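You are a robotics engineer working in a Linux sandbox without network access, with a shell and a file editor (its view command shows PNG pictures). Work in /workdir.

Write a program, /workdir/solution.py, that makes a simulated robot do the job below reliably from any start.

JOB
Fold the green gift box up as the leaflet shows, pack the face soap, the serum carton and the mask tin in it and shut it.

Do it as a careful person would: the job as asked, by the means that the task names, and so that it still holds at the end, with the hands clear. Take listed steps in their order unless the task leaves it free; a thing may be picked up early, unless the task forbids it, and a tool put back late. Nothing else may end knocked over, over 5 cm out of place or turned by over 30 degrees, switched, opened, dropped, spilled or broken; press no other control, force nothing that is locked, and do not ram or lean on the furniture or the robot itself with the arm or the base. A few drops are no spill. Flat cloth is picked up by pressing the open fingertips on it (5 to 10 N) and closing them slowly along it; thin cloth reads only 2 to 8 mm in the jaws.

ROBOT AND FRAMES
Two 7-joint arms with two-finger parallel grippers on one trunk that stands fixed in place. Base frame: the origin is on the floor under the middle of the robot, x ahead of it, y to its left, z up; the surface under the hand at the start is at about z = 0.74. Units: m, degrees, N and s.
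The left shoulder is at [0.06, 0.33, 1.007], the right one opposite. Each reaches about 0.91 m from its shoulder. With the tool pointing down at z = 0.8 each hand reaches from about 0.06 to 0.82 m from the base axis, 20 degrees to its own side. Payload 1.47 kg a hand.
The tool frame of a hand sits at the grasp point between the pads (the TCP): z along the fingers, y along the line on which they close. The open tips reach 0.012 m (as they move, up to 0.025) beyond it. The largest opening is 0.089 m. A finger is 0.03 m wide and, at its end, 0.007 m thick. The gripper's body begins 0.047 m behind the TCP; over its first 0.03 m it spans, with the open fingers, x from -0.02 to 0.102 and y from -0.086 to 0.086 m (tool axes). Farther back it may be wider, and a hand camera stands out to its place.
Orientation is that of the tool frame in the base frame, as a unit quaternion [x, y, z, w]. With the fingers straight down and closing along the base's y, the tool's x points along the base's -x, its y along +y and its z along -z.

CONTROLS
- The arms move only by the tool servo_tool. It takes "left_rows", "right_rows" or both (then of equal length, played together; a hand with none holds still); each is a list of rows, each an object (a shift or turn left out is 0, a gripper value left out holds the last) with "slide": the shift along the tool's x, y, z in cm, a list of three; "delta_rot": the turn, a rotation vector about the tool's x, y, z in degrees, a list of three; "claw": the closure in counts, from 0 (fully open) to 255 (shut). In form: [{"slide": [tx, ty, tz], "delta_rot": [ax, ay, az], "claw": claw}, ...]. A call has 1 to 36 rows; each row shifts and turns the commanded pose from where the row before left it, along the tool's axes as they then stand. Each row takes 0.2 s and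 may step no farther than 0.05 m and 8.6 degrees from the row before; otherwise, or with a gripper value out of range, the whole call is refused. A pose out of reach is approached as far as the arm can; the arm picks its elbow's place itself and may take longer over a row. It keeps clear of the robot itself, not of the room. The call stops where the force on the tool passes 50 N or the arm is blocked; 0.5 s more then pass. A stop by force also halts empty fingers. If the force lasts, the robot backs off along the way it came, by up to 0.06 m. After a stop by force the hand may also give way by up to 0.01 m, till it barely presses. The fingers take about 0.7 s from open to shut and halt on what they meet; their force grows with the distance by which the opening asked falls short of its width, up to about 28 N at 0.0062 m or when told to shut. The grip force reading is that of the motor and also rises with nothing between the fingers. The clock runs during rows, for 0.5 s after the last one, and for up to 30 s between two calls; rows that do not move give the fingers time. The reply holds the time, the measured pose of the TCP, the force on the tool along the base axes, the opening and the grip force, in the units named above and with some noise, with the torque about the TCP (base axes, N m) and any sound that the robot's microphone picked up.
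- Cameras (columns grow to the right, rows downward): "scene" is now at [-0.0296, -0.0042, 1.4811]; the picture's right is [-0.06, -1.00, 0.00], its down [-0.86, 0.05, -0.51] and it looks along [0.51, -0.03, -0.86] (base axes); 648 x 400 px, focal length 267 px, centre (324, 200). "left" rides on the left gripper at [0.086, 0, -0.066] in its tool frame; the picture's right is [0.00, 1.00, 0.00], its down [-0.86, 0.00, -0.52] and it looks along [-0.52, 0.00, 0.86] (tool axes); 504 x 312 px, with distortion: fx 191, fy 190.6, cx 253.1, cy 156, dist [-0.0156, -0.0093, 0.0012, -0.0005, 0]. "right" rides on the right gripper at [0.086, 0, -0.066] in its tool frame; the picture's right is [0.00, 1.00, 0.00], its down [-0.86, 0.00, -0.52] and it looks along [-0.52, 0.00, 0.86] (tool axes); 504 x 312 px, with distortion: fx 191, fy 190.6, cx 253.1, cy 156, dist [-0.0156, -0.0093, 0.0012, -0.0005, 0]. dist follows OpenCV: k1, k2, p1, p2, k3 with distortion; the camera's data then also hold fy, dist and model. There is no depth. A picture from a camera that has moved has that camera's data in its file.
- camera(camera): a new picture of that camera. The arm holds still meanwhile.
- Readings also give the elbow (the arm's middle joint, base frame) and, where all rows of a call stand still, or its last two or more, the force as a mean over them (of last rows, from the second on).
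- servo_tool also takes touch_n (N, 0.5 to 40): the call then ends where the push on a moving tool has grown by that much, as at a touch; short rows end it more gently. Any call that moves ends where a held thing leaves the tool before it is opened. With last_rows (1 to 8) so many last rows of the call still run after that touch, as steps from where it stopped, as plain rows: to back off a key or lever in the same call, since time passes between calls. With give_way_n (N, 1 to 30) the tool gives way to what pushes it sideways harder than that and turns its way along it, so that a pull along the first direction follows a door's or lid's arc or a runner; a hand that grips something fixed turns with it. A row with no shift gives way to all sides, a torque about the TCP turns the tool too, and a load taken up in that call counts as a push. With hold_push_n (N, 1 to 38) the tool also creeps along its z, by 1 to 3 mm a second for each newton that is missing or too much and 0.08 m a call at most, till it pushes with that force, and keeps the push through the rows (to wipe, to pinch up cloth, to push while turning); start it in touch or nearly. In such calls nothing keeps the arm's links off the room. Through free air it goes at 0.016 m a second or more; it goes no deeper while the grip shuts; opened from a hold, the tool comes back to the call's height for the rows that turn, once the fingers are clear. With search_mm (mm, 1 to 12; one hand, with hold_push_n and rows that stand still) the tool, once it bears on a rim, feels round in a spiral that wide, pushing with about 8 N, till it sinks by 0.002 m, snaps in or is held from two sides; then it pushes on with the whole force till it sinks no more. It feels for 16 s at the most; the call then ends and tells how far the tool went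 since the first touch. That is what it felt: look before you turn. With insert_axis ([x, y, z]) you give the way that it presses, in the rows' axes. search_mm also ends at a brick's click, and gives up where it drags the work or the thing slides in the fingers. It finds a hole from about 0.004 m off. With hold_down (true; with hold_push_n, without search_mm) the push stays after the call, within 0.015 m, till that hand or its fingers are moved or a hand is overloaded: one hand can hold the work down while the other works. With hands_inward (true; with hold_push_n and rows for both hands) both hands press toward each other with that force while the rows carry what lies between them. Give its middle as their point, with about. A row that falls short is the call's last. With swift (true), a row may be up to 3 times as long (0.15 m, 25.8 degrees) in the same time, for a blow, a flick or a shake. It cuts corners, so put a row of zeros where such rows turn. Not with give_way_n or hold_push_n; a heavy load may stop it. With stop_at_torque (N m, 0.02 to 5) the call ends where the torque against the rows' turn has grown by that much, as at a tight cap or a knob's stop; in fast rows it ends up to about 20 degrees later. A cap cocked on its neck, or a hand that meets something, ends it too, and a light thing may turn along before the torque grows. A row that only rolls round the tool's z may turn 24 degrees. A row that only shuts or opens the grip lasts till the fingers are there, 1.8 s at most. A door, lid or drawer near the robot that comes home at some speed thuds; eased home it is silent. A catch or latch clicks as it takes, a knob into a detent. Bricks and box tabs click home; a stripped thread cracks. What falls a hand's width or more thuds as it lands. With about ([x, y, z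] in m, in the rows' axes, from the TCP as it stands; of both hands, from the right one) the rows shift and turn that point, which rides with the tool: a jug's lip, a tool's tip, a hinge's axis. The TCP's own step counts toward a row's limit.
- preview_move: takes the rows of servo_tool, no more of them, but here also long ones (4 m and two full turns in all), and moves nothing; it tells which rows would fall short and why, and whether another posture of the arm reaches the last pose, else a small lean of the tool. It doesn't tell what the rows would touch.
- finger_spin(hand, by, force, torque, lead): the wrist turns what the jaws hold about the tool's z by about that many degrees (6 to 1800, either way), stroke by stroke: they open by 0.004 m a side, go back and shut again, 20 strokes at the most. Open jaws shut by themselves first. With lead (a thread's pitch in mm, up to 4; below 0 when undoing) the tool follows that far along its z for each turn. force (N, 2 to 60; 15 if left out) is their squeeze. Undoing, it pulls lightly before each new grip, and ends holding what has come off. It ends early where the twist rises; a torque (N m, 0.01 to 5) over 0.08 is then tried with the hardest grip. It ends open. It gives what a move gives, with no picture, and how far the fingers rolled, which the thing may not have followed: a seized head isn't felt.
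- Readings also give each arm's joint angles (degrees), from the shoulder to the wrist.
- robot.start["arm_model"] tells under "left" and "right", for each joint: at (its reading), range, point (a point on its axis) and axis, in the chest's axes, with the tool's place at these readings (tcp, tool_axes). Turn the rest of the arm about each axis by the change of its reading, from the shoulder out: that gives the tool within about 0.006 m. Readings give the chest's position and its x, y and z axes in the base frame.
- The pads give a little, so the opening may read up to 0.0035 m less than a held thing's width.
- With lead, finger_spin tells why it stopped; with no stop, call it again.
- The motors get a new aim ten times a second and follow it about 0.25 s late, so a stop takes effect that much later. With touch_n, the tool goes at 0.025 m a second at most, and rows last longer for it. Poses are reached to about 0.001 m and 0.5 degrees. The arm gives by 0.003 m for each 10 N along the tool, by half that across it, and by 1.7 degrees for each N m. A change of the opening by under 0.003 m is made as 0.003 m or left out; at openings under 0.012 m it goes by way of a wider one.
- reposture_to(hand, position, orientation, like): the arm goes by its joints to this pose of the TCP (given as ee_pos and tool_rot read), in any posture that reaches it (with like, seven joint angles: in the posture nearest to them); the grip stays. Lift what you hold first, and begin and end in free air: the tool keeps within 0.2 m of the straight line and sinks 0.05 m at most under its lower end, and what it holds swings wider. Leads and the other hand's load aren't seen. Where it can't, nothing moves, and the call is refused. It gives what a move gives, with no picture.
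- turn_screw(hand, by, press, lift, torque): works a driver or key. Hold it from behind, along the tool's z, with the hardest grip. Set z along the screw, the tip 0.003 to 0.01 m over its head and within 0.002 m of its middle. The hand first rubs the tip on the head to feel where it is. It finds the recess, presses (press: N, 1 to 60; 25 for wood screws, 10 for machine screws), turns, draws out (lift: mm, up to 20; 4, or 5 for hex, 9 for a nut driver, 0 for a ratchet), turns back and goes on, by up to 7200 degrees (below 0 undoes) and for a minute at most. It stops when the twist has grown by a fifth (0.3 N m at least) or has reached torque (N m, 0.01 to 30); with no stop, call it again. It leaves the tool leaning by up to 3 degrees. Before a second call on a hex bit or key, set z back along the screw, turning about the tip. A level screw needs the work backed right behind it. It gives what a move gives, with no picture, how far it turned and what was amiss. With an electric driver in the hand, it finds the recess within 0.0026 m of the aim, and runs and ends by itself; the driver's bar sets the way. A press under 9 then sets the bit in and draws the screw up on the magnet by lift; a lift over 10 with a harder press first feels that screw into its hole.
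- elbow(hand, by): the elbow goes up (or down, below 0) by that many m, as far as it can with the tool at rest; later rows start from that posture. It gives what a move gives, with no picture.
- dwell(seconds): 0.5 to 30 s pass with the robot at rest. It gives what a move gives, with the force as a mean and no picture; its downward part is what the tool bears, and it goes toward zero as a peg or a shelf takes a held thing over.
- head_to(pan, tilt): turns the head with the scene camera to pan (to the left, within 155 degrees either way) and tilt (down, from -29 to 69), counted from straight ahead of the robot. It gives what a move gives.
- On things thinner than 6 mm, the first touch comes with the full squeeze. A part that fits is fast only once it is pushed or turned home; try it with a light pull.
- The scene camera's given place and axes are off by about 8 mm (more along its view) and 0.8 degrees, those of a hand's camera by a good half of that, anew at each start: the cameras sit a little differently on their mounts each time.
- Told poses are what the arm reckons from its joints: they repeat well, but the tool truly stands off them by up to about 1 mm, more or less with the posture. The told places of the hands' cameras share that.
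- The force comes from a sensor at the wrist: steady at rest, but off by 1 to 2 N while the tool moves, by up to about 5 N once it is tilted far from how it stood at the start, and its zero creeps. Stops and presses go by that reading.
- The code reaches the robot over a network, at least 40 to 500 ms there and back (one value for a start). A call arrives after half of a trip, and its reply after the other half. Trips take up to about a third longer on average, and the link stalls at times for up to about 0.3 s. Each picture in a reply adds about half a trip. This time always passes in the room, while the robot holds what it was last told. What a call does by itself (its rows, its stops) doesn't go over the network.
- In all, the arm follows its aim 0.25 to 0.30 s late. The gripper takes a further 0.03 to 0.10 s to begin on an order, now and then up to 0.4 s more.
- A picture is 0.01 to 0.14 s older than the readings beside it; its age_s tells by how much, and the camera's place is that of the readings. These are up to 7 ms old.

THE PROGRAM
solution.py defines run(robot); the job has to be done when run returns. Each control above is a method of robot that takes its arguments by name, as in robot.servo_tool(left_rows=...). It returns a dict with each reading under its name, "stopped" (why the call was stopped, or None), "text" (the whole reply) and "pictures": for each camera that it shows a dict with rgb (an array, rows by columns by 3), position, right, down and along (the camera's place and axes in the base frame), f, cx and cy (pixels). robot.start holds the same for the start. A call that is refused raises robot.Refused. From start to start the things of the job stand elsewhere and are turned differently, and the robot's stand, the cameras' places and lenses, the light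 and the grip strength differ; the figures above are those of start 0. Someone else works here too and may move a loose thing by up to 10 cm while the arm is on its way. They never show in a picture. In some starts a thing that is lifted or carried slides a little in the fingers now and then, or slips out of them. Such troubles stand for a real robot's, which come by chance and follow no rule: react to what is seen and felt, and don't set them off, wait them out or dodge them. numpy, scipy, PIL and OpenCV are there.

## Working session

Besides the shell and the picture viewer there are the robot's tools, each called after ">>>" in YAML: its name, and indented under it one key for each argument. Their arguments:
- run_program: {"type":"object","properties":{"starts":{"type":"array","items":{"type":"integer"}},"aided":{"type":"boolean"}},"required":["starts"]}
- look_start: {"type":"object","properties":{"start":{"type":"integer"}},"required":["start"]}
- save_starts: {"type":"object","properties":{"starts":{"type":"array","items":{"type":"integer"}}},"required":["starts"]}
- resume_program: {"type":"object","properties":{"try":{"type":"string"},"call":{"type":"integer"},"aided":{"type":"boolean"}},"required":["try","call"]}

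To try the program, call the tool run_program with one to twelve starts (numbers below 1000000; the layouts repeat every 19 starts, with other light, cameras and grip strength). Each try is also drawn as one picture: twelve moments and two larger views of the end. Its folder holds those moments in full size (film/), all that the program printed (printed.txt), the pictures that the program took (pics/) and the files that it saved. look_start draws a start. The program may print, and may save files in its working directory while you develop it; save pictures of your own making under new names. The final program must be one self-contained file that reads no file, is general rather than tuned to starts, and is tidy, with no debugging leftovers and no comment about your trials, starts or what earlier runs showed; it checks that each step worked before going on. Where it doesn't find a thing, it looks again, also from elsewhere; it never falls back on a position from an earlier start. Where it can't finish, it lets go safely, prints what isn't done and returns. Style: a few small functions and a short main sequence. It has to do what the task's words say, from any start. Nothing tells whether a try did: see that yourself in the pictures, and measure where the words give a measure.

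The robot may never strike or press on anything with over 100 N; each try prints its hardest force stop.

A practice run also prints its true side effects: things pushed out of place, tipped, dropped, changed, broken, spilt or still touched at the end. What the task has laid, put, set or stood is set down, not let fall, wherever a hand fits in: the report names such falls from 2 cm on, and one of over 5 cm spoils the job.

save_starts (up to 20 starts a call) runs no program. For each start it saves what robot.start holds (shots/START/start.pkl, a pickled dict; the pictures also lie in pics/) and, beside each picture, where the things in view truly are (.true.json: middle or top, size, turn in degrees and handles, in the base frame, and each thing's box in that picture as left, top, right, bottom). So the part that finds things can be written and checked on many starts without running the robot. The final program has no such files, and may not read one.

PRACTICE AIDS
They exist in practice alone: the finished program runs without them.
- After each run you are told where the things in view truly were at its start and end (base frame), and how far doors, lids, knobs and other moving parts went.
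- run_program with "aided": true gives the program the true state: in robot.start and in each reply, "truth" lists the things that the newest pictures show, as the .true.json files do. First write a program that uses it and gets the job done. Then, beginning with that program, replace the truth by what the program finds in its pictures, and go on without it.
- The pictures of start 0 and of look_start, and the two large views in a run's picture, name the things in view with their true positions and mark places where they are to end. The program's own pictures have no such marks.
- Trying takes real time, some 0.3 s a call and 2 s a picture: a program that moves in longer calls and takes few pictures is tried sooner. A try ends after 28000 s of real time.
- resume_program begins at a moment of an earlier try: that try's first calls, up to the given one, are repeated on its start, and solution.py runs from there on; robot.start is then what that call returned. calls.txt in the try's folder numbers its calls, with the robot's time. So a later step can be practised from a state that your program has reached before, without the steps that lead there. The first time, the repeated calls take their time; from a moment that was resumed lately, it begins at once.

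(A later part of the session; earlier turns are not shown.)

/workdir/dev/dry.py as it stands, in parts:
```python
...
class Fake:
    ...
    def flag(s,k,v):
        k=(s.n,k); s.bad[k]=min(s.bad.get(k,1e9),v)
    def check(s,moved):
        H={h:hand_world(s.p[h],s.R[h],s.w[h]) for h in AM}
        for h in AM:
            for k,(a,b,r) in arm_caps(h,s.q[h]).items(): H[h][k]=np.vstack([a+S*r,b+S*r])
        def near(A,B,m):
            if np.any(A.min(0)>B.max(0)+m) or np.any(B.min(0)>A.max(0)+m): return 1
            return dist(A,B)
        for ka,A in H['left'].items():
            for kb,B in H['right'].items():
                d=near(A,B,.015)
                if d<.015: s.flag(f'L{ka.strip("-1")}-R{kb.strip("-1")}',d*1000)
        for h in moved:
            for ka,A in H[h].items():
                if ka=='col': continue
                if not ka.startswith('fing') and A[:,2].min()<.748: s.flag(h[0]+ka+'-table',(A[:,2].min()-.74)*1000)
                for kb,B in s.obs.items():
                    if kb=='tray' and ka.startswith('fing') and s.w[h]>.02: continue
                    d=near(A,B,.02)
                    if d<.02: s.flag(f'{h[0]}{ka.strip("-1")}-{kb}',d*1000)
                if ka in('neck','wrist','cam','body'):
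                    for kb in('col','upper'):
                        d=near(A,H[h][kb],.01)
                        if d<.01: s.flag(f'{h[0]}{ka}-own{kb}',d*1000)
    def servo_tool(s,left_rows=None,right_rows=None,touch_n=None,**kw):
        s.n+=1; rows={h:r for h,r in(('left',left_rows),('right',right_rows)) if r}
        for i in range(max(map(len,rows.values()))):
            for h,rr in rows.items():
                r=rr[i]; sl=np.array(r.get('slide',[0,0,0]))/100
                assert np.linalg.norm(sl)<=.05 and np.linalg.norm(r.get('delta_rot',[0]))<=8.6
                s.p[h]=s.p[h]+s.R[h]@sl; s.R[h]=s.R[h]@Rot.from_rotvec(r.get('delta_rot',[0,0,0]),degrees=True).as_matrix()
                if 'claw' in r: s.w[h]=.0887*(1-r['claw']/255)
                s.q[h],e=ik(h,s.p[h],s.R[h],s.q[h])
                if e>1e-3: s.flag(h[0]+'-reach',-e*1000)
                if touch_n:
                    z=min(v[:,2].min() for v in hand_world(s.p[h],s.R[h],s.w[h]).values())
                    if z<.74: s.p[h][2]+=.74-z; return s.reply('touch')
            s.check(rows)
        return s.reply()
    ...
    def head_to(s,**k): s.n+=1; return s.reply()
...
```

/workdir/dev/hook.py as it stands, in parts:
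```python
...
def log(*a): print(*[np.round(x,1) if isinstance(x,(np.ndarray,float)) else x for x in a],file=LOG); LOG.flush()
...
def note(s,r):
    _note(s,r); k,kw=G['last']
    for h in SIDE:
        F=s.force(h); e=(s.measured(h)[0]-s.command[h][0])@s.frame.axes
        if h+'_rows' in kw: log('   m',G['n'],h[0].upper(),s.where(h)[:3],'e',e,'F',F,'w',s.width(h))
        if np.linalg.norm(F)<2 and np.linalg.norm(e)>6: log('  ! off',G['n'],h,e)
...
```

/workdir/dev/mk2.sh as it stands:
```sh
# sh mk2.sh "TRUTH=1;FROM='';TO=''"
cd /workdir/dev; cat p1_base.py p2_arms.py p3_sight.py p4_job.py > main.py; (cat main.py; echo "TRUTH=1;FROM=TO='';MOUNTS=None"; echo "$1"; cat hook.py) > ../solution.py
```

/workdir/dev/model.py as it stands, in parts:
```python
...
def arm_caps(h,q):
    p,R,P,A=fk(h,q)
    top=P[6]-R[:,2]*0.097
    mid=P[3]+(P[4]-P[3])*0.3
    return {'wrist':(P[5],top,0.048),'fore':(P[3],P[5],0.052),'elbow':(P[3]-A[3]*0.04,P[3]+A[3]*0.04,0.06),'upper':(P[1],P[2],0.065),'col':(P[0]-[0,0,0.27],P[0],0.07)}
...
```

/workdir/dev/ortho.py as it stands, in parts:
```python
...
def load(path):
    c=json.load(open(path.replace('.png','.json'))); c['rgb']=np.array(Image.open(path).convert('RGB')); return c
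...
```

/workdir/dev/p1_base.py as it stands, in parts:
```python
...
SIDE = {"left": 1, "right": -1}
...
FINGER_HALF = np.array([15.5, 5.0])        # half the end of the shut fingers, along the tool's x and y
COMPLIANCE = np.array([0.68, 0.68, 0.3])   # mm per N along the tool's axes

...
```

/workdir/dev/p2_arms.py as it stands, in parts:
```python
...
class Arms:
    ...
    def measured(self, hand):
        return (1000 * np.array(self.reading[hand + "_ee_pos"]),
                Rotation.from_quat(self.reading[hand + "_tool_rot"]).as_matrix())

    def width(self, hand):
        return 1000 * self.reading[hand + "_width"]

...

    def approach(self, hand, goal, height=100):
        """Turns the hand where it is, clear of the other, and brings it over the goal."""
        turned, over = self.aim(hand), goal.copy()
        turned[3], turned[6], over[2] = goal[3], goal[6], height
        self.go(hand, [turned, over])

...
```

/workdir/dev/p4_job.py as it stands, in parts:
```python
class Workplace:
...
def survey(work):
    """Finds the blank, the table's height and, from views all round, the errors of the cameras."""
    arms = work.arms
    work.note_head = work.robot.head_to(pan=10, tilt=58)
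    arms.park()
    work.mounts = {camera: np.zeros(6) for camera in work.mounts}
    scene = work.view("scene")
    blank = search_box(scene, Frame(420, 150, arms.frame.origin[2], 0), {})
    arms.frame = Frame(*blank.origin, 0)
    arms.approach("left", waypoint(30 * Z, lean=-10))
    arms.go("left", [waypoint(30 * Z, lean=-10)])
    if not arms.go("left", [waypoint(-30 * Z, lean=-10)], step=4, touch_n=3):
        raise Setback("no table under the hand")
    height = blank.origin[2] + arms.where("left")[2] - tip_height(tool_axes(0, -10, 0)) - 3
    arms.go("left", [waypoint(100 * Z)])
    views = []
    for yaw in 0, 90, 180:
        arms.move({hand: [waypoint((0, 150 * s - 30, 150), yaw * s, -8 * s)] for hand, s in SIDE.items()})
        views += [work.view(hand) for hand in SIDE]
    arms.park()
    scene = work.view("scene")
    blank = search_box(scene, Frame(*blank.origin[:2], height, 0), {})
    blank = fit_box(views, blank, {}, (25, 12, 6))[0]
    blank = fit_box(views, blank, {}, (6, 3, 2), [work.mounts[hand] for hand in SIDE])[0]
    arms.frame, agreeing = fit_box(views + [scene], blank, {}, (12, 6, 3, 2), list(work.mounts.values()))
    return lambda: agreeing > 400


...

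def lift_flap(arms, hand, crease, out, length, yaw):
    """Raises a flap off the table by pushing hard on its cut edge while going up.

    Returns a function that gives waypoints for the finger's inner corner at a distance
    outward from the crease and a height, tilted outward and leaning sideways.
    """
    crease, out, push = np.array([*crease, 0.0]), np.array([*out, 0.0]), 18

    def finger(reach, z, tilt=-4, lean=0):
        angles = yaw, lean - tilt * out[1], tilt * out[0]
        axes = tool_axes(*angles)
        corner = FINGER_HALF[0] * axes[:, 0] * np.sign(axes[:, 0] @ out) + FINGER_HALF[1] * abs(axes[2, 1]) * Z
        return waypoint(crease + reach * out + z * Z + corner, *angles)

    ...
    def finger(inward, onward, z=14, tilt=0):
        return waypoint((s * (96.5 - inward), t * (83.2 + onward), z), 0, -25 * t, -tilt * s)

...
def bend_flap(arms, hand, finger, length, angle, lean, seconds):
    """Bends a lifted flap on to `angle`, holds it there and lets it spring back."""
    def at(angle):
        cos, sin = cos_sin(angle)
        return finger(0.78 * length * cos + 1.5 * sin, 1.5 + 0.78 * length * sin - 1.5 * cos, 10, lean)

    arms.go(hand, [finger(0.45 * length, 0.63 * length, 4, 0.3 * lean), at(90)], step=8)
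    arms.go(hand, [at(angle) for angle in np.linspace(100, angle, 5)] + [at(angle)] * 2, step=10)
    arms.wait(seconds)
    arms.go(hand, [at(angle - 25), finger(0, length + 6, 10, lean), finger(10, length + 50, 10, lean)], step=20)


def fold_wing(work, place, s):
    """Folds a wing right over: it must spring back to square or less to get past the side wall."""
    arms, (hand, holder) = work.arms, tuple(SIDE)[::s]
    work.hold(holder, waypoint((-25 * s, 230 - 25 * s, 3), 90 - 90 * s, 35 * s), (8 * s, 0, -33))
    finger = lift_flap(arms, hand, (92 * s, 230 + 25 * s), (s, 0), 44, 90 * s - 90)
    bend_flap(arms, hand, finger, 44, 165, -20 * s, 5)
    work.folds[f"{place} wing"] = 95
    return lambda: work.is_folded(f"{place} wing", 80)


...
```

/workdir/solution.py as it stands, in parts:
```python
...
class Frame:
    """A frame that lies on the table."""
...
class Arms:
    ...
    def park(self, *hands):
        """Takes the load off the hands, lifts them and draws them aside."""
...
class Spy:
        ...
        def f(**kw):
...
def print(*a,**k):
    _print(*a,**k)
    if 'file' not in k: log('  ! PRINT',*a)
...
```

```bash
cd /workdir/dev; cat > dry2.py <<'E'
"""python3 dry2.py starts... : kinematic check of ../solution.py from the squared pose on"""
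import sys,os,pickle,numpy as np
import dry
from multiprocessing import Pool
GOAL={0:(400,150,20),1:(415,230,95),2:(520,185,50),3:(415,150,20),4:(465,235,85),5:(410,220,75),6:(420,150,20),7:(465,150,20),8:(400,165,30),9:(460,150,20),10:(420,150,20),11:(415,185,50),12:(420,195,60),13:(420,215,75),14:(420,285,145),15:(420,150,20),16:(420,150,20),17:(370,225,80),18:(425,255,120)}
src=open('/workdir/solution.py').read(); os.chdir('/workdir/tmp')
def one(i):
    g={'DRY':True}; exec(src,g); f=dry.Fake(i); Frame=g['Frame']
    def force(s,h):
        L=sys._getframe(1).f_locals
        if 'unloaded' not in L: return np.zeros(3)
        return L['out']*18+[0,0,2.5] if 'out' in L else -L['push']
    g['Arms'].force=force; g['Workplace'].is_folded=lambda *a:True
    g['free_place']=lambda *a: Frame(GOAL[i][0],GOAL[i][2],740,0)
    w=g['Workplace'](g['Spy'](f)); w.arms.frame=Frame(*GOAL[i][:2],740,0); w.arms.clicks=2; w.arms.width=lambda h:3
    w.arms.park(); names={}
    for st in g['_steps']():
        if st[1].__name__ in ('survey','square_blank') or (os.environ.get('ONLY') and not any(k in st[0] for k in os.environ['ONLY'].split(',')+['to the tray'])): continue
        n=f.n; st[1](w,*st[2:]); w.arms.park()
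        for k in range(n+1,f.n+1): names[k]=(''.join(x[0] for x in st[0].split() if x!='the'),k-n)
    by={}
    for (n,k),v in f.bad.items():
        if 'pole' in k or n not in names: continue
        by.setdefault((names[n][0],k),[]).append((names[n][1],v))
    return f'{i} '+'; '.join(f"{s}:{k} {min(v for n,v in l):.0f}@{','.join(str(n) for n,v in l[:3])}" for (s,k),l in by.items())
with Pool(8) as p: print('\n'.join(p.map(one,list(map(int,sys.argv[1:])))))
E
nproc; time python3 dry2.py 0 2 8 14 17 18
```

```text
2
0 fns:r-reach -36@7,8,9; lfw:rlink-tray 12@8; lfw:Lfing-Rback 9@11,12,15; lfw:Llink-Rback 5@11,12,13; lfw:Lbody-Rback 8@11,12,13; rbw:l-reach -39@8
2 fns:r-reach -86@7,8,9; lfw:rlink-tray 13@8,9; lfw:r-reach -20@10,12,14; lfw:Lfing-Rback 9@11,12,15; lfw:Llink-Rback 5@11,12,13; lfw:Lbody-Rback 8@11,12,13; bbtt:r-reach -48@1,3,4; fnw:r-reach -251@7,8,9; ffw:r-reach -53@2,4,5; ft:r-reach -53@1,3,4; rbw:l-reach -58@8
8 rfw:rfing-tray 12@8,9,10; lfw:rlink-tray 10@8,9; lfw:Lfing-Rback 9@11,12,15; lfw:Llink-Rback 5@11,12,13; lfw:Lbody-Rback 8@11,12,13; rbw:l-reach -22@8
14 ffs:l-reach -7@7,18; fnbe:l-reach -7@7,12; ffbe:l-reach -7@7,12; lfw:rlink-tray 12@8,9; lfw:Lfing-Rback 9@11,12,15; lfw:Llink-Rback 5@11,12,13; lfw:Lbody-Rback 8@11,12,13; fnw:r-reach -1024@14,15,16; fnw:Lcol-Rwrist 0@15,16; fnw:Lcol-Rfore 0@15,16; fnw:rwrist-table -114@15,16,18; fnw:rfore-table -58@15,16,18; ffw:r-reach -1157@1,2,4; ffw:rwrist-table -109@1,2,4; ffw:rfore-table -77@1,2,4; ft:r-reach -1243@1,3,4; ft:rwrist-table -73@1,3,4; ft:rfore-table -77@1,3,4; rbw:r-reach -1213@1,3,4; rbw:rwrist-table -69@1; rbw:rfore-table -73@1; sl:r-reach -1118@1,3,4; sl:rwrist-table -73@1,5,10; sl:rfore-table -77@1,5,10; sl:l-reach -8@8
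17 fnbe:lcam-owncol 9@8; fnfe:r-reach -5@8; lfw:Lfing-Rback 9@11,12,15; lfw:Llink-Rback 5@11,12,13; lfw:Lbody-Rback 8@11,12,13; rbw:l-reach -130@8,9,10; sl:l-reach -215@7,8
18 fns:l-reach -115@1,3,4; fns:Lfore-Rbody 0@7,18; fns:Lfore-Rneck 0@7,8,9; fns:Lfore-Rwrist 0@7,8,9; fns:Lfore-Rfore 0@7,8,9; fns:Lelbow-Rneck 0@7,14,17; fns:Lelbow-Rwrist 0@7,8,9; fns:Lelbow-Rfore 0@7,8,9; fns:Lupper-Rwrist 0@7,8,17; fns:Lupper-Rfore 0@7,8,9; fns:Lfore-Rback 3@7,18; fns:Lupper-Rneck 0@17,18; fns:Lelbow-Rbody 0@18; fns:Lelbow-Rstalk 0@18; fns:Lfore-Rcam 0@18; fns:Lfore-Rstalk 0@18; fns:Lelbow-Rlink 0@18; fns:Lelbow-Rcam 0@18; fns:Lelbow-Rback 15@18; fns:Lupper-Rbody 0@18; fns:Lupper-Rcam 0@18; fns:Lupper-Rstalk 0@18; fns:Lfore-Rlink 0@18; fns:Lelbow-Rfing 0@18; fns:Lfore-Rfing 14@18; fns:Lupper-Rlink 5@18; ffs:Lupper-Rcam 0@1,3,4; ffs:Lelbow-Rcam 12@7; ffs:Lupper-Rfore 0@7,14,18; ffs:Lupper-Rwrist 0@7,18; ffs:Lfore-Rwrist 0@7,8,9; ffs:Lfore-Rfore 0@7,8,9; ffs:Lelbow-Rbody 11@7; ffs:Lelbow-Rwrist 0@7,8,14; ffs:Lelbow-Rfore 0@7,8,9; ffs:Lfore-Rneck 0@7,8,9; fnbe:Lelbow-Rfore 7@7,8,9; fnbe:Lelbow-Rwrist 13@12; ffbe:Lelbow-Rfore 14@9,11; fnfe:l-reach -88@1,3,4; fnfe:Lelbow-Rcam 0@7,12; fnfe:Lelbow-Rbody 0@7; fnfe:Lelbow-Rneck 0@7,8; fnfe:Lelbow-Rfore 0@7,8,9; fnfe:Lelbow-Rwrist 0@8,9,11; fnfe:Lelbow-Rstalk 9@12; fnfe:Lfore-Rcam 13@12; fnfe:Lupper-Rcam 14@12; fffe:l-reach -88@1,3,4; rfw:l-reach -86@1,3,4; rfw:rfing-tray 20@8,9; lfw:l-reach -341@1,3,4; lfw:rlink-tray 12@8,9; lfw:Lfore-Rneck 0@10,11,12; lfw:Lfore-Rwrist 0@10,11,12; lfw:Lelbow-Rfore 0@10,11,15; lfw:Lfore-Rfore 0@11,12,13; lfw:Lelbow-Rwrist 0@11,15,16; lfw:Lelbow-Rbody 0@11,15,16; lfw:Lelbow-Rcam 0@11,15,16; lfw:Lelbow-Rneck 0@11,15,16; lfw:Lelbow-Rstalk 0@11,15,16; lfw:Lfing-Rback 9@11,12,15; lfw:Llink-Rback 5@11,12,13; lfw:Lbody-Rback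 8@11,12,13; lfw:Lfore-Rbody 0@16,17; lfw:Lfore-Rstalk 0@16,17; lfw:Lupper-Rcam 0@16,17; lfw:Lfore-Rcam 0@16,17; lfw:Lupper-Rstalk 0@16,17; lfw:Lfore-Rback 0@16,17; lfw:Lelbow-Rlink 5@16,17; lfw:Lfore-Rlink 4@17; lfw:Lelbow-Rfing 13@17; bbtt:l-reach -140@6; fnw:l-reach -383@1,3,4; fnw:Lelbow-Rbody 0@7,19; fnw:Lupper-Rbody 0@7,19; fnw:Lfore-Rbody 0@7,8,18; fnw:Lfore-Rneck 0@7,8,9; fnw:Lelbow-Rlink 0@7,19; fnw:Lelbow-Rback 0@7,19; fnw:Lelbow-Rneck 0@7,15,16; fnw:Lupper-Rback 0@7,19; fnw:Lupper-Rneck 0@7,15,16; fnw:Lfore-Rback 0@7,19; fnw:Lfore-Rwrist 0@7,8,9; fnw:Lelbow-Rwrist 0@7,8,9; fnw:Lupper-Rwrist 0@7,8,9; fnw:Lelbow-Rstalk 0@7,19; fnw:Lelbow-Rfore 0@7,8,9; fnw:Lupper-Rfore 0@7,8,9; fnw:Lfore-Rstalk 0@7,8,18; fnw:Lfore-Rfore 0@7,8,9; fnw:Lfore-Rcam 8@19; fnw:Lelbow-Rfing 0@19; fnw:Lfore-Rlink 0@19; fnw:Lupper-Rfing 0@19; fnw:Lupper-Rlink 0@19; fnw:Lfore-Rfing 1@19; ffw:Lelbow-Rlink 0@1,2,4; ffw:Lelbow-Rbody 0@1,2,4; ffw:Lfore-Rlink 0@1,2,4; ffw:Lfore-Rbody 0@1,2,4; ffw:Lelbow-Rcam 0@1,2,4; ffw:Lupper-Rfing 0@1,2; ffw:Lupper-Rlink 0@1,2,4; ffw:Lupper-Rbody 0@1,2,4; ffw:Lupper-Rcam 0@1,2,4; ffw:Lupper-Rstalk 0@1,2,4; ffw:Lfore-Rfing 14@1,2; ffw:Lfore-Rcam 0@1,2,4; ffw:Lelbow-Rfing 0@1,2,4; ffw:Lelbow-Rstalk 0@1,2,4; ffw:Lfore-Rstalk 0@2,4,5; ffw:Lelbow-Rneck 0@2,4,5; ffw:Lfore-Rneck 0@2,4,5; ffw:Lupper-Rneck 0@2,4,5; ffw:Lelbow-Rwrist 0@5,6,8; ffw:Lelbow-Rfore 0@5,8,9; ffw:Lupper-Rfore 0@6,8,9; ffw:l-reach -306@8; ffw:Lupper-Rwrist 0@8,19; ffw:Lfore-Rwrist 0@8,9,10; ffw:Lfore-Rfore 0@8,9,10; ft:Lupper-Rwrist 0@1,3,4; ft:Lupper-Rfore 0@1,3,4; ft:Lelbow-Rneck 0@1,3,4; ft:Lelbow-Rwrist 0@1,3,4; ft:Lelbow-Rfore 0@1,3,4; ft:Lfore-Rwrist 0@1,3,7; ft:Lfore-Rfore 0@1,3,7; ft:Lfore-Rneck 0@7,18; ft:Lelbow-Rbody 0@7,18; ft:Lupper-Rneck 0@7,18; ft:l-reach -90@7,8,9; ft:Lupper-Rbody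 0@7,18; ft:Lfore-Rbody 0@18; ft:Lfore-Rstalk 0@18; ft:Lelbow-Rcam 0@18; ft:Lelbow-Rstalk 0@18; ft:Lfore-Rcam 0@18; ft:Lelbow-Rlink 0@18; ft:Lupper-Rcam 0@18; ft:Lupper-Rstalk 0@18; ft:Lfore-Rlink 6@18; ft:Lelbow-Rfing 0@18; ft:Lupper-Rlink 0@18; ft:Lupper-Rfing 10@18; rbw:Lfore-Rfore 0@8; rbw:Lwrist-Rfore 0@8
real	0m49.673s
user	1m26.974s
sys	0m0.673s
```

```bash
cd /workdir/dev; python3 - <<'E'
import pickle,numpy as np
for i in range(19):
    st=pickle.load(open(f'../shots/{i}/start.pkl','rb'))
    print(i,*[(np.round(st[h+'_ee_pos'],2).tolist(),[int(a) for a in st[h+'_joint angles']]) for h in('left','right')],st.get('head pan, tilt'))
print(st['arm_model']['left']['range'],st['arm_model']['right']['range'])
E
grep -h "\[-\?[0-9]*, " ../runs/0[0-3]*/log.txt | grep -v CAM | awk 'NR%12==0' | cut -c1-150 | head -20
```

```text
0 ([0.56, 0.22, 0.99], [123, -36, -91, 102, -37, 79, -140]) ([0.46, -0.27, 1.03], [91, -42, -61, 118, -36, 85, -139]) [-3.3, 59.6]
1 ([0.43, 0.18, 1.05], [39, -16, -14, 119, -4, 76, -153]) ([0.45, -0.12, 1.03], [36, -6, -7, 114, 0, 72, -150]) [10.7, 57.1]
2 ([0.41, 0.21, 1.03], [72, -29, -43, 126, -20, 76, -142]) ([0.42, -0.19, 1.05], [82, -29, -48, 121, -22, 80, -138]) [4.1, 52.4]
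3 ([0.45, 0.12, 0.99], [40, -7, -11, 121, -1, 65, -150]) ([0.4, -0.23, 1.08], [77, -37, -43, 119, -24, 89, -138]) [-6.8, 57.7]
4 ([0.4, 0.24, 1.08], [35, -26, -15, 122, -7, 82, -157]) ([0.44, -0.15, 1.01], [83, -19, -51, 121, -16, 72, -141]) [14.7, 58.7]
5 ([0.39, 0.25, 1.08], [59, -33, -33, 122, -17, 86, -147]) ([0.39, -0.07, 1.07], [37, -11, 1, 112, 0, 79, -141]) [8.5, 61.1]
6 ([0.45, 0.1, 1.03], [27, -4, 2, 111, 0, 73, -149]) ([0.47, -0.39, 0.98], [-59, -16, 46, 126, 13, 66, 160]) [-13.0, 60.1]
7 ([0.39, 0.04, 1.08], [36, -7, 4, 106, 0, 81, -139]) ([0.37, -0.27, 1.08], [73, -46, -40, 124, -27, 93, -138]) [-2.7, 54.9]
8 ([0.48, 0.29, 1.03], [74, -23, -58, 116, -20, 76, -157]) ([0.44, -0.13, 1.04], [55, -10, -25, 114, -4, 74, -148]) [-2.7, 60.3]
9 ([0.44, 0.15, 1.03], [40, -11, -13, 118, -2, 73, -152]) ([0.41, -0.22, 1.04], [78, -35, -46, 125, -25, 81, -138]) [-10.1, 55.3]
10 ([0.38, 0.08, 1.06], [46, -13, -8, 115, -1, 77, -140]) ([0.42, -0.35, 1.08], [-59, -33, 42, 119, 21, 86, 156]) [2.8, 58.1]
11 ([0.48, 0.23, 0.99], [93, -26, -69, 120, -26, 71, -144]) ([0.56, -0.3, 0.97], [110, -40, -88, 106, -41, 78, -147]) [0.4, 59.0]
12 ([0.46, 0.23, 1.07], [67, -21, -44, 114, -14, 81, -153]) ([0.44, -0.16, 1.01], [83, -20, -51, 121, -16, 72, -141]) [14.1, 61.4]
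13 ([0.39, 0.26, 1.07], [65, -38, -37, 125, -22, 86, -144]) ([0.45, -0.11, 1.03], [36, -6, -7, 114, 0, 72, -150]) [11.3, 58.6]
14 ([0.38, 0.27, 1.08], [58, -38, -32, 124, -19, 88, -147]) ([0.38, -0.07, 1.08], [36, -12, 1, 111, 0, 81, -141]) [22.8, 59.6]
15 ([0.45, 0.12, 0.98], [25, -5, 2, 121, 0, 64, -151]) ([0.55, -0.33, 1.02], [103, -32, -84, 104, -32, 80, -154]) [5.8, 56.6]
16 ([0.37, 0.12, 1.08], [60, -21, -22, 119, -8, 81, -138]) ([0.38, -0.27, 1.07], [72, -45, -41, 126, -27, 90, -139]) [-12.8, 57.5]
17 ([0.55, 0.34, 0.99], [105, -46, -81, 105, -46, 85, -147]) ([0.45, -0.12, 1.0], [36, -6, -7, 118, 0, 67, -150]) [13.8, 59.5]
18 ([0.45, 0.37, 1.0], [-59, -24, 47, 128, 19, 70, 158]) ([0.38, -0.07, 1.07], [40, -12, -2, 113, 0, 79, -141]) [7.8, 57.1]
[[-175.0, 175.0], [-116.0, 118.0], [-175.0, 175.0], [-3.0, 181.0], [-175.0, 175.0], [-95.0, 178.0], [-175.0, 175.0]] [[-175.0, 175.0], [-116.0, 118.0], [-175.0, 175.0], [-3.0, 181.0], [-175.0, 175.0], [-95.0, 178.0], [-175.0, 175.0]]
3 L tip [30.2 -0.8  2.7] err [ 0.2 -0.1 -0.4] 0.1 F [-5.8  0.8 14.1] w 89.2 t 11.4 q [63, 17, -37, 141, 23, 27, 6]
8 R tip [-157.   -24.5    3.3] err [-2.5  0.6  0.4] 0.4 F [-4.  -0.7  3.5] w 0.0 t 19.6 q [105, 32, -43, 120, 55, 44, -155]
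24 R tip [ -9.3 -11.6  11.5] err [-2.   3.1  6.3] 0.5 F [-4.7 -0.8 23.3] w 62.1 t 47.0 q [174, -55, -127, 116, -47, 10, -23]
    R [ -9.6 -12.5  10.5] e [0.1 0.  0. ] F [-6.3  0.9 29.3] w 62.4 [91, 40, -45, 116, 99, 44, -112]
```

```bash
cd /workdir/dev; python3 - <<'E'
s=open('p2_arms.py').read()
s=s.replace('''    def approach(self''','''    def unwind(self, hand):
        """Brings the arm, with its hand where it is, into the posture with the elbow out."""
        self.note(self.robot.reposture_to(hand=hand, position=self.reading[hand + "_ee_pos"],
                                          orientation=self.reading[hand + "_tool_rot"], like=ELBOW_OUT))
        self.command[hand] = self.measured(hand)

    def approach(self''')
open('p2_arms.py','w').write(s)
s=open('p1_base.py').read()
s=s.replace("COMPLIANCE =","ELBOW_OUT = [90, -35, -60, 120, -30, 75, -140]\nCOMPLIANCE =")
open('p1_base.py','w').write(s)
s=open('p4_job.py').read()
s=s.replace('''    work.note_head = work.robot.head_to(pan=10, tilt=58)
    arms.park()
''','''    work.robot.head_to(pan=10, tilt=58)
    arms.park()
    for hand in SIDE:
        arms.unwind(hand)
''')
open('p4_job.py','w').write(s)
s=open('hook.py').read()
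s=s.replace("'w',s.width(h))","'w',s.width(h),'q',*[int(a) for a in r[h+'_joint angles']])").replace("if h+'_rows' in kw:","if h+'_rows' in kw or kw.get('hand')==h:")
open('hook.py','w').write(s)
s=open('dry.py').read()
s=s.replace("            for k,(a,b,r) in arm_caps(h,s.q[h]).items(): H[h][k]=np.vstack([a+S*r,b+S*r])\n","            top=s.p[h]-s.R[h][:,2]*0.372; H[h]['wrist']=top+S*0.05; sh=np.array([.06,.33 if h=='left' else -.33,1.007]); H[h]['col']=np.vstack([sh+S*.065,sh-[0,0,.27]+S*.065])\n            d=top-sh; ax=-s.R[h][:,2]; r=np.hypot(d@ax,np.linalg.norm(d-ax*(d@ax))-0.076)\n            if r>0.64: s.flag(h[0]+'-far',(0.649-r)*1000)\n            if np.linalg.norm(d)<0.22: s.flag(h[0]+'-near',np.linalg.norm(d)*1000)\n")
s=s.replace("for kb in('col','upper')","for kb in('col',)")
s=s.replace("                s.q[h],e=ik(h,s.p[h],s.R[h],s.q[h])\n                if e>1e-3: s.flag(h[0]+'-reach',-e*1000)\n","")
open('dry.py','w').write(s)
E
sed -i 's/Pool(8)/Pool(2)/; s/for (s,k),l in by.items())$/for (s,k),l in by.items() if min(v for n,v in l)<(10 if i else 15) and (not i or not k.startswith("L") or "col" in k))[:600]/' dry2.py; sh mk2.sh ""; time python3 dry2.py 0 2 4 5 8 14 17 18
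```

```text
0 lfw:rlink-tray 12@8; lfw:Lfing-Rback 9@11,12,15; lfw:Llink-Rback 5@11,12,13; lfw:Lbody-Rback 8@11,12,13
2 ffs:l-far -14@17,18; lfw:l-far -6@11,15,16; rbw:l-far -14@8
4 fnw:r-far 5@8
5 lfw:rlink-tray 9@8,9
8 
14 fnw:r-far -32@8,9,10
17 
18 fnw:r-far -11@8,9,12
real	0m16.082s
user	0m31.025s
sys	0m0.305s
```

```bash
cd /workdir/dev; python3 - <<'E'
s=open('p4_job.py').read()
s=s.replace("def lift_flap(arms, hand, crease, out, length, yaw):","def lift_flap(arms, hand, crease, out, length, yaw, lean=0):").replace("def finger(reach, z, tilt=-4, lean=0):","def finger(reach, z, tilt=-4, lean=lean):")
s=s.replace("44, 90 * s - 90)","44, 90 * s - 90, -8 * s)").replace("4, 0.3 * lean), at(90)","4, 0.6 * lean), at(90)")
open('p4_job.py','w').write(s)
E
cat > sh2.sh <<'E'
# sh sh2.sh [rundir] [grep pattern]: compact log
D=${1:-$(/workdir/dev/last.sh)}; sed 's/  */ /g; s/\[ /[/g; s/ \]/]/g; s/\. / /g; s/\.\]/]/g' $D/log.txt | grep -E "${2:-^STEP|^ !|^ c|MOUNTS}" | cut -c1-170; grep -A8 Traceback $D/printed.txt | tail -4
E
sh mk2.sh ""
```

```text
(no output)
```

>>> run_program:
  starts: [0]
  aided: true

```text
start 0: the program ran to its end; ended at 509 s after 248 calls; force stops 1, the hardest at 57 N; side effects: none; picture: runs/046_start0/film.png
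truly, at the start (base frame, m): green gift box middle [0.404, 0.169, 0.741], turned 0.0 degrees; face soap middle [0.313, -0.203, 0.754], turned -78.0 degrees; green gift box inside top [0.404, 0.171, 0.743], turned 0.0 degrees; serum carton middle [0.398, -0.194, 0.755], turned -89.0 degrees; mask tin middle [0.482, -0.184, 0.754], turned -84.0 degrees; gift box leaflet middle [0.73, 0.128, 0.873], turned -95.0 degrees; green gift box right side middle [0.526, 0.168, 0.741], turned to 0.0 degrees (shut 90.0, open 0.0); green gift box right back ear middle [0.527, 0.28, 0.741], turned to 0.0 degrees (shut 90.0, open 0.0); green gift box right front ear middle [0.525, 0.056, 0.741], turned to -0.0 degrees (shut 90.0, open 0.0); green gift box back wall middle [0.405, 0.281, 0.741], turned to -0.0 degrees (shut 90.0, open 0.0); white goods tray middle [0.398, -0.194, 0.745], turned -84.0 degrees; green gift box right lid wing middle [0.518, 0.391, 0.741], turned to 0.0 degrees (shut 90.0, open 0.0); green gift box front wall middle [0.403, 0.057, 0.741], turned to -0.0 degrees (shut 90.0, open 0.0); green gift box lid middle [0.406, 0.388, 0.741], turned to 0.0 degrees (shut 90.0, open 0.0); green gift box wall top middle [0.403, 0.028, 0.741], turned to -0.0 degrees (shut 90.0, open 0.0); towel middle [0.622, -0.438, 0.761], its own corners [[0.533, -0.406, 0.743], [0.656, -0.481, 0.743], [0.767, -0.458, 0.743], [0.54, -0.37, 0.743]], 26% lying open
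truly, at the end (base frame, m): green gift box middle [0.429, -0.071, 0.759], turned 9.0 degrees; face soap middle [0.313, -0.203, 0.754], turned -78.0 degrees; green gift box inside top [0.429, -0.069, 0.76], turned 9.0 degrees; serum carton middle [0.398, -0.195, 0.755], turned -90.0 degrees; mask tin middle [0.482, -0.184, 0.754], turned -84.0 degrees; green gift box lid flap middle [0.377, 0.246, 0.743], turned to 1.2 degrees (shut 90.0, open 0.0); towel middle [0.622, -0.438, 0.761], its own corners [[0.533, -0.406, 0.743], [0.656, -0.481, 0.743], [0.767, -0.458, 0.743], [0.54, -0.37, 0.743]], 26% lying open; green gift box lid middle [0.393, 0.145, 0.745], turned to 2.6 degrees (shut 90.0, open 0.0); green gift box left lid wing middle [0.283, 0.13, 0.747], turned to 0.4 degrees (shut 90.0, open 0.0); green gift box wall top middle [0.448, -0.18, 0.815], turned to 56.5 degrees (shut 90.0, open 0.0); green gift box right lid wing middle [0.503, 0.166, 0.743], turned to 1.2 degrees (shut 90.0, open 0.0); green gift box inner wall middle [0.444, -0.155, 0.827], turned to 45.2 degrees (shut 90.0, open 0.0); green gift box front wall middle [0.445, -0.169, 0.79], turned to 52.5 degrees (shut 90.0, open 0.0); green gift box back wall middle [0.411, 0.04, 0.748], turned to 2.3 degrees (shut 90.0, open 0.0); green gift box right front ear middle [0.509, -0.14, 0.792], turned to 88.1 degrees (shut 90.0, open 0.0); green gift box left back ear middle [0.348, 0.004, 0.777], turned to 87.9 degrees (shut 90.0, open 0.0)
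truly, parts that move: green gift box right side turns from 90 (shut) to 0 (open) degrees: 0 at the start, 0 to 159.2 on the way, 90 at the end; green gift box right back ear turns from 90 (shut) to 0 (open) degrees: 0 at the start, -67.9 to 159.4 on the way, 87.9 at the end; green gift box right front ear turns from 90 (shut) to 0 (open) degrees: -0 at the start, -72.9 to 157.5 on the way, 88.1 at the end; green gift box back wall turns from 90 (shut) to 0 (open) degrees: -0 at the start, -0.7 to 14.6 on the way, 2.3 at the end; green gift box right lid wing turns from 90 (shut) to 0 (open) degrees: 0 at the start, 0 to 1.2 on the way, 1.2 at the end; green gift box front wall turns from 90 (shut) to 0 (open) degrees: -0 at the start, -0 to 90.6 on the way, 52.5 at the end; green gift box lid turns from 90 (shut) to 0 (open) degrees: 0 at the start, -0.4 to 2.6 on the way, 2.6 at the end; green gift box wall top turns from 90 (shut) to 0 (open) degrees: -0 at the start, -0 to 98.2 on the way, 56.5 at the end
folding the near side: the finger missed the flap's edge
locking the front wall: not done yet
locking the front wall: not done yet
locking the front wall: stopped in row 14 (right hand): the force on the tool passed its limit at 57 N (the readings are from after the stop); the commanded pose is now the measured one
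Not done: locking the front wall, and all that follows it.
```

```bash
cd /workdir/dev; sh sh2.sh
```

```text
STEP finding the blank 0
 ! 8 stopped in row 9 (left hand): the force on the tool changed by as much as was asked; the commanded pose now lies on the row's line, as far along as th
 c 22 true [404 169 -0.5] err [-0.2 0.4 0] 
MOUNTS {"scene": [10.16, 0.99, -6.78, -0.52, -0.67, -0.13], "left": [2.98, -1.25, 8.28, -0.48, -0.34, 0.39], "right": [0.14, 1.74, -6.71, 0.82, -0.33, 0.32]} z 740.0
STEP squaring the blank 22
 c 24 true [404 169 -0.5] err [-0.6 0.2 -0] 
 c 28 true [400 145 -0.5] err [-1.1 0.1 0] 
 c 30 true [400 145 -0.5] err [-1.1 -0.2 0] 
STEP folding the near side 30
 c 32 true [400 145 -0.5] err [-0.9 -0.2 0] 
 c 39 true [400 144 -0.5] err [-0.7 0.8 -0] 
 ! 41 right hand out of reach, approached as far as the arm can: row 1 (row 1: joint 1 at its end (1 is at the shoulder); short by 0.032 m and 0.0 degrees)
 ! 42 right hand out of reach, approached as far as the arm can: row 1 (row 1: joint 1 at its end (1 is at the shoulder); short by 0.027 m and 0.0 degrees)
 ! 43 right hand out of reach, approached as far as the arm can: row 1 (row 1: joint 1 at its end (1 is at the shoulder); short by 0.026 m and 0.0 degrees)
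 ! 44 right hand out of reach, approached as far as the arm can: row 1 (row 1: joint 1 at its end (1 is at the shoulder); short by 0.024 m and 0.0 degrees)
 ! 45 right hand out of reach, approached as far as the arm can: row 1 (row 1: joint 1 at its end (1 is at the shoulder); short by 0.023 m and 0.0 degrees)
 ! 46 right hand out of reach, approached as far as the arm can: row 4 (row 4: joint 1 at its end (1 is at the shoulder); short by 0.005 m and 1.0 degrees)
 ! 47 right hand out of reach, approached as far as the arm can: row 9 (row 9: joint 1 at its end (1 is at the shoulder); short by 0.004 m and 1.0 degrees)
 ! PRINT folding the near side: the finger missed the flap's edge
 c 52 true [400 145 -0.5] err [-1.1 -0.1 0] 
 c 59 true [400 145 -0.5] err [-1.1 -0 0] 
 c 72 true [399 145 0] err [-0 0.3 -0.3] {'near front ear': -36}
STEP folding the far side 72
 c 74 true [399 145 0] err [-0.6 0.1 -0.5] {'near side': 93, 'near back ear': -40}
 c 80 true [400 145 0] err [-1.1 0.3 -0.4] 
 c 93 true [399 146 0.6] err [-1.4 -0.3 0.1] {'far front ear': -39}
STEP folding the near back ear 93
 c 95 true [399 146 0.6] err [-1.5 -0.3 0] {'far side': 92, 'far back ear': -37}
 c 101 true [399 146 0.6] err [-1.5 -0.2 0] 
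 c 108 true [399 146 0.6] err [-1.3 -0.3 0.1] 
STEP folding the far back ear 108
 c 110 true [399 146 0.6] err [-1.4 -0.2 0] {'near side': 88, 'near back ear': 89}
 c 116 true [399 146 0.6] err [-1.3 -0.1 0.1] 
 c 123 true [399 146 0.6] err [-0.2 -0.2 0.3] 
STEP folding the near front ear 123
 c 125 true [399 146 0.6] err [-0.1 -0.2 0.3] {'far back ear': 89, 'far side': 88}
 c 130 true [399 145 0.6] err [0.3 0.7 0.3] 
 c 137 true [399 146 0.6] err [-0.4 -0.1 0.3] {'near front ear': 89}
STEP folding the far front ear 137
 c 139 true [399 146 0.6] err [-0.2 -0 0.3] 
 c 144 true [399 146 0.6] err [-0.4 -0.2 0.2] 
 c 151 true [398 146 0.6] err [0.8 0.3 0.4] {'far front ear': 88}
STEP raising the front wall 151
 c 153 true [398 146 0.6] err [0.8 0.2 0.3] 
 c 158 true [399 146 0.6] err [-0.1 0.4 0.3] 
 c 170 true [399 148 0.6] err [-0.9 1.5 0.2] {'inner wall': 5, 'wall top': 49, 'front wall': 47}
STEP locking the front wall 170
 c 172 true [399 148 0.6] err [-0.8 1.6 0.1] {'near side': 90, 'far side': 91}
 c 179 true [399 148 0.6] err [-0.7 1.8 0.2] 
 c 203 true [411 38 5.1] err [-0.2 -0.3 -0.2] {'inner wall': 38, 'wall top': 56, 'front wall': 50}
 ! PRINT locking the front wall: not done yet
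 c 205 true [411 38 5.1] err [-0.3 -0.5 -0.3] 
 c 211 true [411 38 5.1] err [2.9 -32.5 -0.2] 
 c 236 true [443 -177 8.6] err [87.9 -4.2 22.8] {'wall top': 69, 'front wall': 85, 'inner wall': 68}
 ! PRINT locking the front wall: not done yet
 ! 237 heard: thud
 c 238 true [435 -119 11.5] err [7 -0.3 1.3] {'inner wall': 56, 'front wall': 51, 'wall top': 56, 'back wall': 2}
 c 243 true [435 -119 12.1] err [3.2 -3.2 0.5] {'back wall': 15}
 ! 247 stopped in row 14 (right hand): the force on the tool passed its limit at 57 N (the readings are from after the stop); the commanded pose is now the m
 ! PRINT locking the front wall: stopped in row 14 (right hand): the force on the tool passed its limit at 57 N (the readings are from after the stop); the commanded pose
 ! PRINT Not done: locking the front wall, and all that follows it.
```

```bash
cd /workdir/dev; sh sh2.sh "" "^ m" | awk '($2>=2 && $2<=21)||($2>=40&&$2<=41)||($2>=60&&$2<=62)||($2>=159 && $2<=202)' | cut -c4-; diff <(sed -n '/^def lift/,/return F/p' st1_ok034.py) <(sed -n '/^def lift/,/return F/p' st1.py)
```

```text
2 L [-0.1 379.6 199.5] e [-0.2 -0.4 -0.5] F [-0.1 0 0] w 88.7 q 67 -60 -66 134 -39 77 -155
2 R [-0.3 -280.3 200] e [-0.3 -0.3 0] F [0 -0.2 -0.3] w 88.7 q 78 -59 -64 138 -40 72 -141
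3 L [0.2 379.3 199.5] e [0.2 -0.8 -0.5] F [0 -0.1 -0.1] w 88.7 q 67 -58 -66 134 -38 76 -156
4 R [0.3 -281 200] e [0.3 -0.9 0] F [0.2 0 -0.4] w 88.7 q 74 -52 -63 138 -34 68 -146
6 L [0.1 0.5 100.9] e [0 0.4 0.9] F [-0.2 0.4 -0.5] w 0.0 q 97 -38 -77 144 -39 48 -130
7 L [-0.7 0.8 29.9] e [-0.7 0.7 -0.1] F [0.1 0 0.4] w 0.0 q 110 -34 -97 146 -45 35 -129
8 L [1.2 -0 3.4] e [0 0 0] F [-0.6 0.5 1.6] w 0.0 q 118 -34 -106 146 -50 30 -126
9 L [-1.2 0.1 99.9] e [-1.2 0.1 -0.1] F [-0.4 0.2 0.2] w 0.0 q 102 -30 -76 140 -38 53 -126
10 L [-1.6 120.4 149.5] e [-1.7 0.4 -0.5] F [-0.3 0.1 -0.3] w 0.0 q 75 -51 -65 142 -41 66 -142
10 R [-0.4 -179.6 150.3] e [-0.4 0.5 0.3] F [0 0.2 -0.6] w 0.0 q 136 -17 -93 125 -15 49 -127
13 L [-1.3 120 149.2] e [-1.4 0.1 -0.9] F [0 -0.2 -0.3] w 0.0 q 58 -32 -54 144 -22 56 -68
13 R [-0.4 -179.7 149.8] e [-0.4 0.2 -0.2] F [0.6 -0.4 -0.2] w 0.0 q 146 -4 -105 126 2 47 -51
16 L [-1.4 120.5 149.6] e [-1.5 0.6 -0.4] F [-0.3 0 -0.1] w 0.0 q 41 -24 -38 145 -8 53 10
16 R [-0.6 -179.9 150.2] e [-0.5 0 0.2] F [0.2 0 -0.2] w 0.0 q 149 -3 -109 126 3 47 37
19 L [-2.3 380.3 199] e [-2.4 0.5 -1.1] F [-0.2 -0.4 0.2] w 0.0 q 46 -16 -80 119 -3 71 -30
19 R [-0.5 -279.9 200.3] e [-0.5 0.1 0.3] F [0.4 0.1 -0.4] w 0.0 q 152 22 -132 133 35 61 1
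21 L [-2.7 380.5 199.4] e [-2.7 0.6 -0.7] F [0.1 0.2 -0.2] w 0.0 q 43 -17 -76 120 -4 72 -29
21 R [-0.5 -279.8 200.2] e [-0.5 0.2 0.2] F [0.1 -0.1 -0.9] w 0.0 q 151 27 -131 135 38 63 0
40 R [-171.4 -25.4 100.3] e [0.5 -0.5 0.3] F [-0 0.3 -0.2] w 0.0 q 175 -60 -90 117 -59 75 -71
41 R [-171.4 -25.7 100.5] e [0 0 0] F [0.2 0.3 0.2] w 0.0 q 175 -60 -89 117 -59 75 -71
60 R [-171.9 -24.5 99.9] e [-0 0.5 -0.1] F [0.3 0.2 -0.2] w 0.0 q 104 13 -37 120 15 50 -121
61 R [-172 -24.9 6.2] e [-0.1 0.1 0.1] F [0.1 0.1 -0.3] w 0.0 q 99 25 -31 123 27 39 -130
62 R [-171.8 -24.5 0.9] e [0.1 0.4 1.3] F [0.1 0.2 1.9] w 0.0 q 101 26 -32 123 29 38 -132
159 R [-1.7 -218.7 100.4] e [-1.7 0.8 0.4] F [0.1 0.5 0.1] w 0.0 q 94 3 -56 132 0 48 -51
160 R [-1.4 -219.2 7.3] e [-1.4 0.3 1.2] F [0.2 0.6 0.2] w 0.0 q 85 20 -46 135 20 34 -66
161 R [-1.8 -219.1 1.1] e [-1.9 0.4 1.5] F [0.3 0.5 0.2] w 0.0 q 84 21 -44 135 21 33 -67
162 R [-1.3 -218.3 0.9] e [-1.4 1.2 2.8] F [-1 -1 4.7] w 0.0 q 84 21 -44 134 22 33 -67
163 R [-0.7 -208 1.2] e [-0.6 -9.7 2.5] F [-2.2 -18.9 11.8] w 0.0 q 84 23 -44 132 21 36 -65
164 R [-1.1 -198.1 31.5] e [-1 -7 0.1] F [-0 -13.2 4] w 0.0 q 87 19 -46 130 16 40 -60
165 R [-1.8 -210.2 3.7] e [-1.8 0.9 1.1] F [0.5 0.5 0.3] w 0.0 q 85 22 -44 133 21 34 -66
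166 R [-0.9 -191.7 34.2] e [-0.9 -4.2 1.2] F [-1.3 -9.6 4.6] w 0.0 q 88 19 -46 130 16 40 -60
167 R [0.7 -45.1 39.9] e [0.5 4.8 6.9] F [0.3 0.7 6.8] w 0.0 q 20 24 29 122 -3 24 -131
168 R [-0.4 -167.7 111.3] e [-0.5 2.3 1.4] F [1 0.5 -1.3] w 0.0 q -64 37 91 150 16 12 -174
169 L [-4.1 379.9 199] e [-4 0 -1.1] F [-0.4 0.1 -0.5] w 0.0 q 51 -48 -72 124 -30 80 -93
169 R [-1.4 -277.8 200.9] e [-1.5 2.2 0.9] F [0.3 0.3 -0.4] w 0.0 q -103 30 131 139 -12 54 -143
171 L [-1.5 53.9 100.2] e [-1.6 -1.1 0.2] F [0.5 -0 -0.2] w 0.0 q 76 -48 -81 154 -21 36 -71
173 L [-1.5 53.9 100.3] e [-1.6 -1 0.2] F [0.2 0.2 -0.3] w 0.0 q 76 -48 -81 154 -22 36 -71
174 L [-2.1 54.2 17.3] e [-2.2 -0.7 0.3] F [0.1 0.1 -0.4] w 0.0 q 93 -45 -104 155 -26 21 -77
175 L [-1.4 55.4 10.7] e [-1.6 -3.2 7.6] F [-4.3 -1.6 23.8] w 0.0 q 94 -46 -106 155 -26 20 -78
176 L [-1.5 55.3 10.5] e [1.2 -1.2 8.9] F [-1.6 0.1 26.2] w 0.0 q 94 -45 -106 155 -27 19 -77
177 L [-1.5 55.3 10.5] e [2.4 0.3 9.7] F [-2.5 3.5 30.2] w 0.0 q 94 -45 -106 155 -27 19 -77
178 L [-1.4 55.3 10.5] e [4 0.8 9.3] F [1.6 3 25.6] w 0.0 q 94 -45 -106 155 -27 19 -77
180 R [-35.2 -164.1 101.3] e [-0.2 2 1.4] F [0.8 0.3 -1.5] w 50.3 q -65 49 84 157 -13 4 -156
181 R [-35.9 -149.1 49] e [-1.1 2 2.2] F [0.9 0.6 -1.3] w 50.3 q -50 52 69 155 -14 -6 -160
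182 R [-35.7 -68.9 38.2] e [-0.7 1 3.6] F [0.9 -2.5 2.2] w 50.8 q -22 41 62 144 -5 -7 -148
183 R [-35.3 -78 23] e [-0.5 4.5 7] F [-0.4 0.9 7.5] w 20.7 q 25 24 28 121 -18 37 -115
184 L [44.3 -81.9 68.2] e [-0.7 -0.9 0.1] F [0.2 0.1 -0.3] w 0.0 q 145 -43 -117 113 -6 59 -20
185 R [-35.1 -78.1 22.5] e [-0.2 4.3 6.5] F [-0.8 0 6.7] w 20.1 q 24 24 28 121 -18 37 -115
186 L [44.2 -82.4 54.4] e [-0.8 -1.3 7.3] F [-4 4.5 15.4] w 0.0 q 145 -45 -119 113 -7 58 -20
187 R [-34.8 -78.6 23.2] e [0 3.9 7.2] F [-1 -0.4 7.3] w 20.1 q 24 24 28 121 -18 38 -115
188 R [-34.8 -78.7 22.5] e [0.1 3.6 6.5] F [0.7 -0.3 7.4] w 20.1 q 24 24 28 121 -17 37 -115
189 L [44.4 -82.7 54.2] e [-0.5 -1.6 9.1] F [-4.3 3.9 18.5] w 0.0 q 145 -45 -119 113 -7 58 -20
190 R [-34.7 -78.8 23.3] e [0.2 3.5 7.3] F [0.3 -0.7 7.8] w 19.6 q 24 24 28 121 -17 37 -115
191 R [-34.6 -78.9 22.6] e [0.2 3.5 6.6] F [0.6 -1.4 6.8] w 19.6 q 24 24 28 121 -18 37 -115
192 L [44.6 -83 54.2] e [-0.3 -1.8 11] F [-5.5 5.6 23.2] w 0.0 q 145 -45 -119 113 -8 58 -20
193 R [-34.5 -79 23.3] e [0.3 3.4 7.3] F [0.1 -2.7 9.4] w 19.6 q 24 24 28 121 -18 37 -115
194 R [-34.4 -79.1 22.6] e [0.4 3.3 6.6] F [0.8 -1.3 6.1] w 19.6 q 24 24 28 121 -18 37 -115
195 L [44.8 -83.4 54.1] e [-0.1 -2.2 12.9] F [-6.3 6.6 28.2] w 0.0 q 146 -45 -119 113 -8 58 -20
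196 R [-34.2 -79.2 23.3] e [0.6 3.2 7.3] F [-0.4 -3.2 9.4] w 19.6 q 24 24 28 121 -18 37 -115
197 R [-34.1 -79.3 22.6] e [0.7 3.1 6.6] F [1.7 -1.2 5] w 19.6 q 24 24 28 121 -18 37 -115
198 L [45.2 -83.5 54.1] e [0.3 -2.3 14.9] F [-5.7 6.3 31.7] w 0.0 q 145 -45 -119 113 -8 58 -20
199 L [48.4 18.8 131.1] e [-1.7 -0.1 1.1] F [0.2 -0 -0.8] w 0.0 q 125 -35 -108 114 -3 72 -28
200 R [-35.6 -81 103.3] e [-0.6 1.7 2.2] F [0.4 0.7 -0.1] w 31.6 q 21 14 32 118 -10 49 -120
201 L [22.8 182.9 165.4] e [0 0 0] F [0.1 -0 -0.3] w 0.0 q 75 -27 -79 127 -7 73 -47
201 R [-11.8 -222.1 176.7] e [0 0 0] F [0.4 0.5 -0.6] w 30.8 q 9 -14 22 136 18 52 -159
202 L [-0.2 380.1 200.1] e [-0.2 0.2 0] F [0.1 0.1 -0.2] w 0.0 q 48 -39 -73 124 -24 76 -65
202 R [0 -279.6 200.1] e [0.1 0.4 0.1] F [0.2 0.3 -0.8] w 30.8 q 7 -19 13 138 22 57 -171
23,25c23
<     b.go(h,[F(L*cs(a)[0]-c*k,z+L*cs(a)[1]) for a,k in path])
<     log('  lifted',at(),b.force(h)-zero)
<     return F,at
---
>     def arc(a,k,low=0): return F(L*cs(a)[0]-c*k,z+L*cs(a)[1]-low)
```

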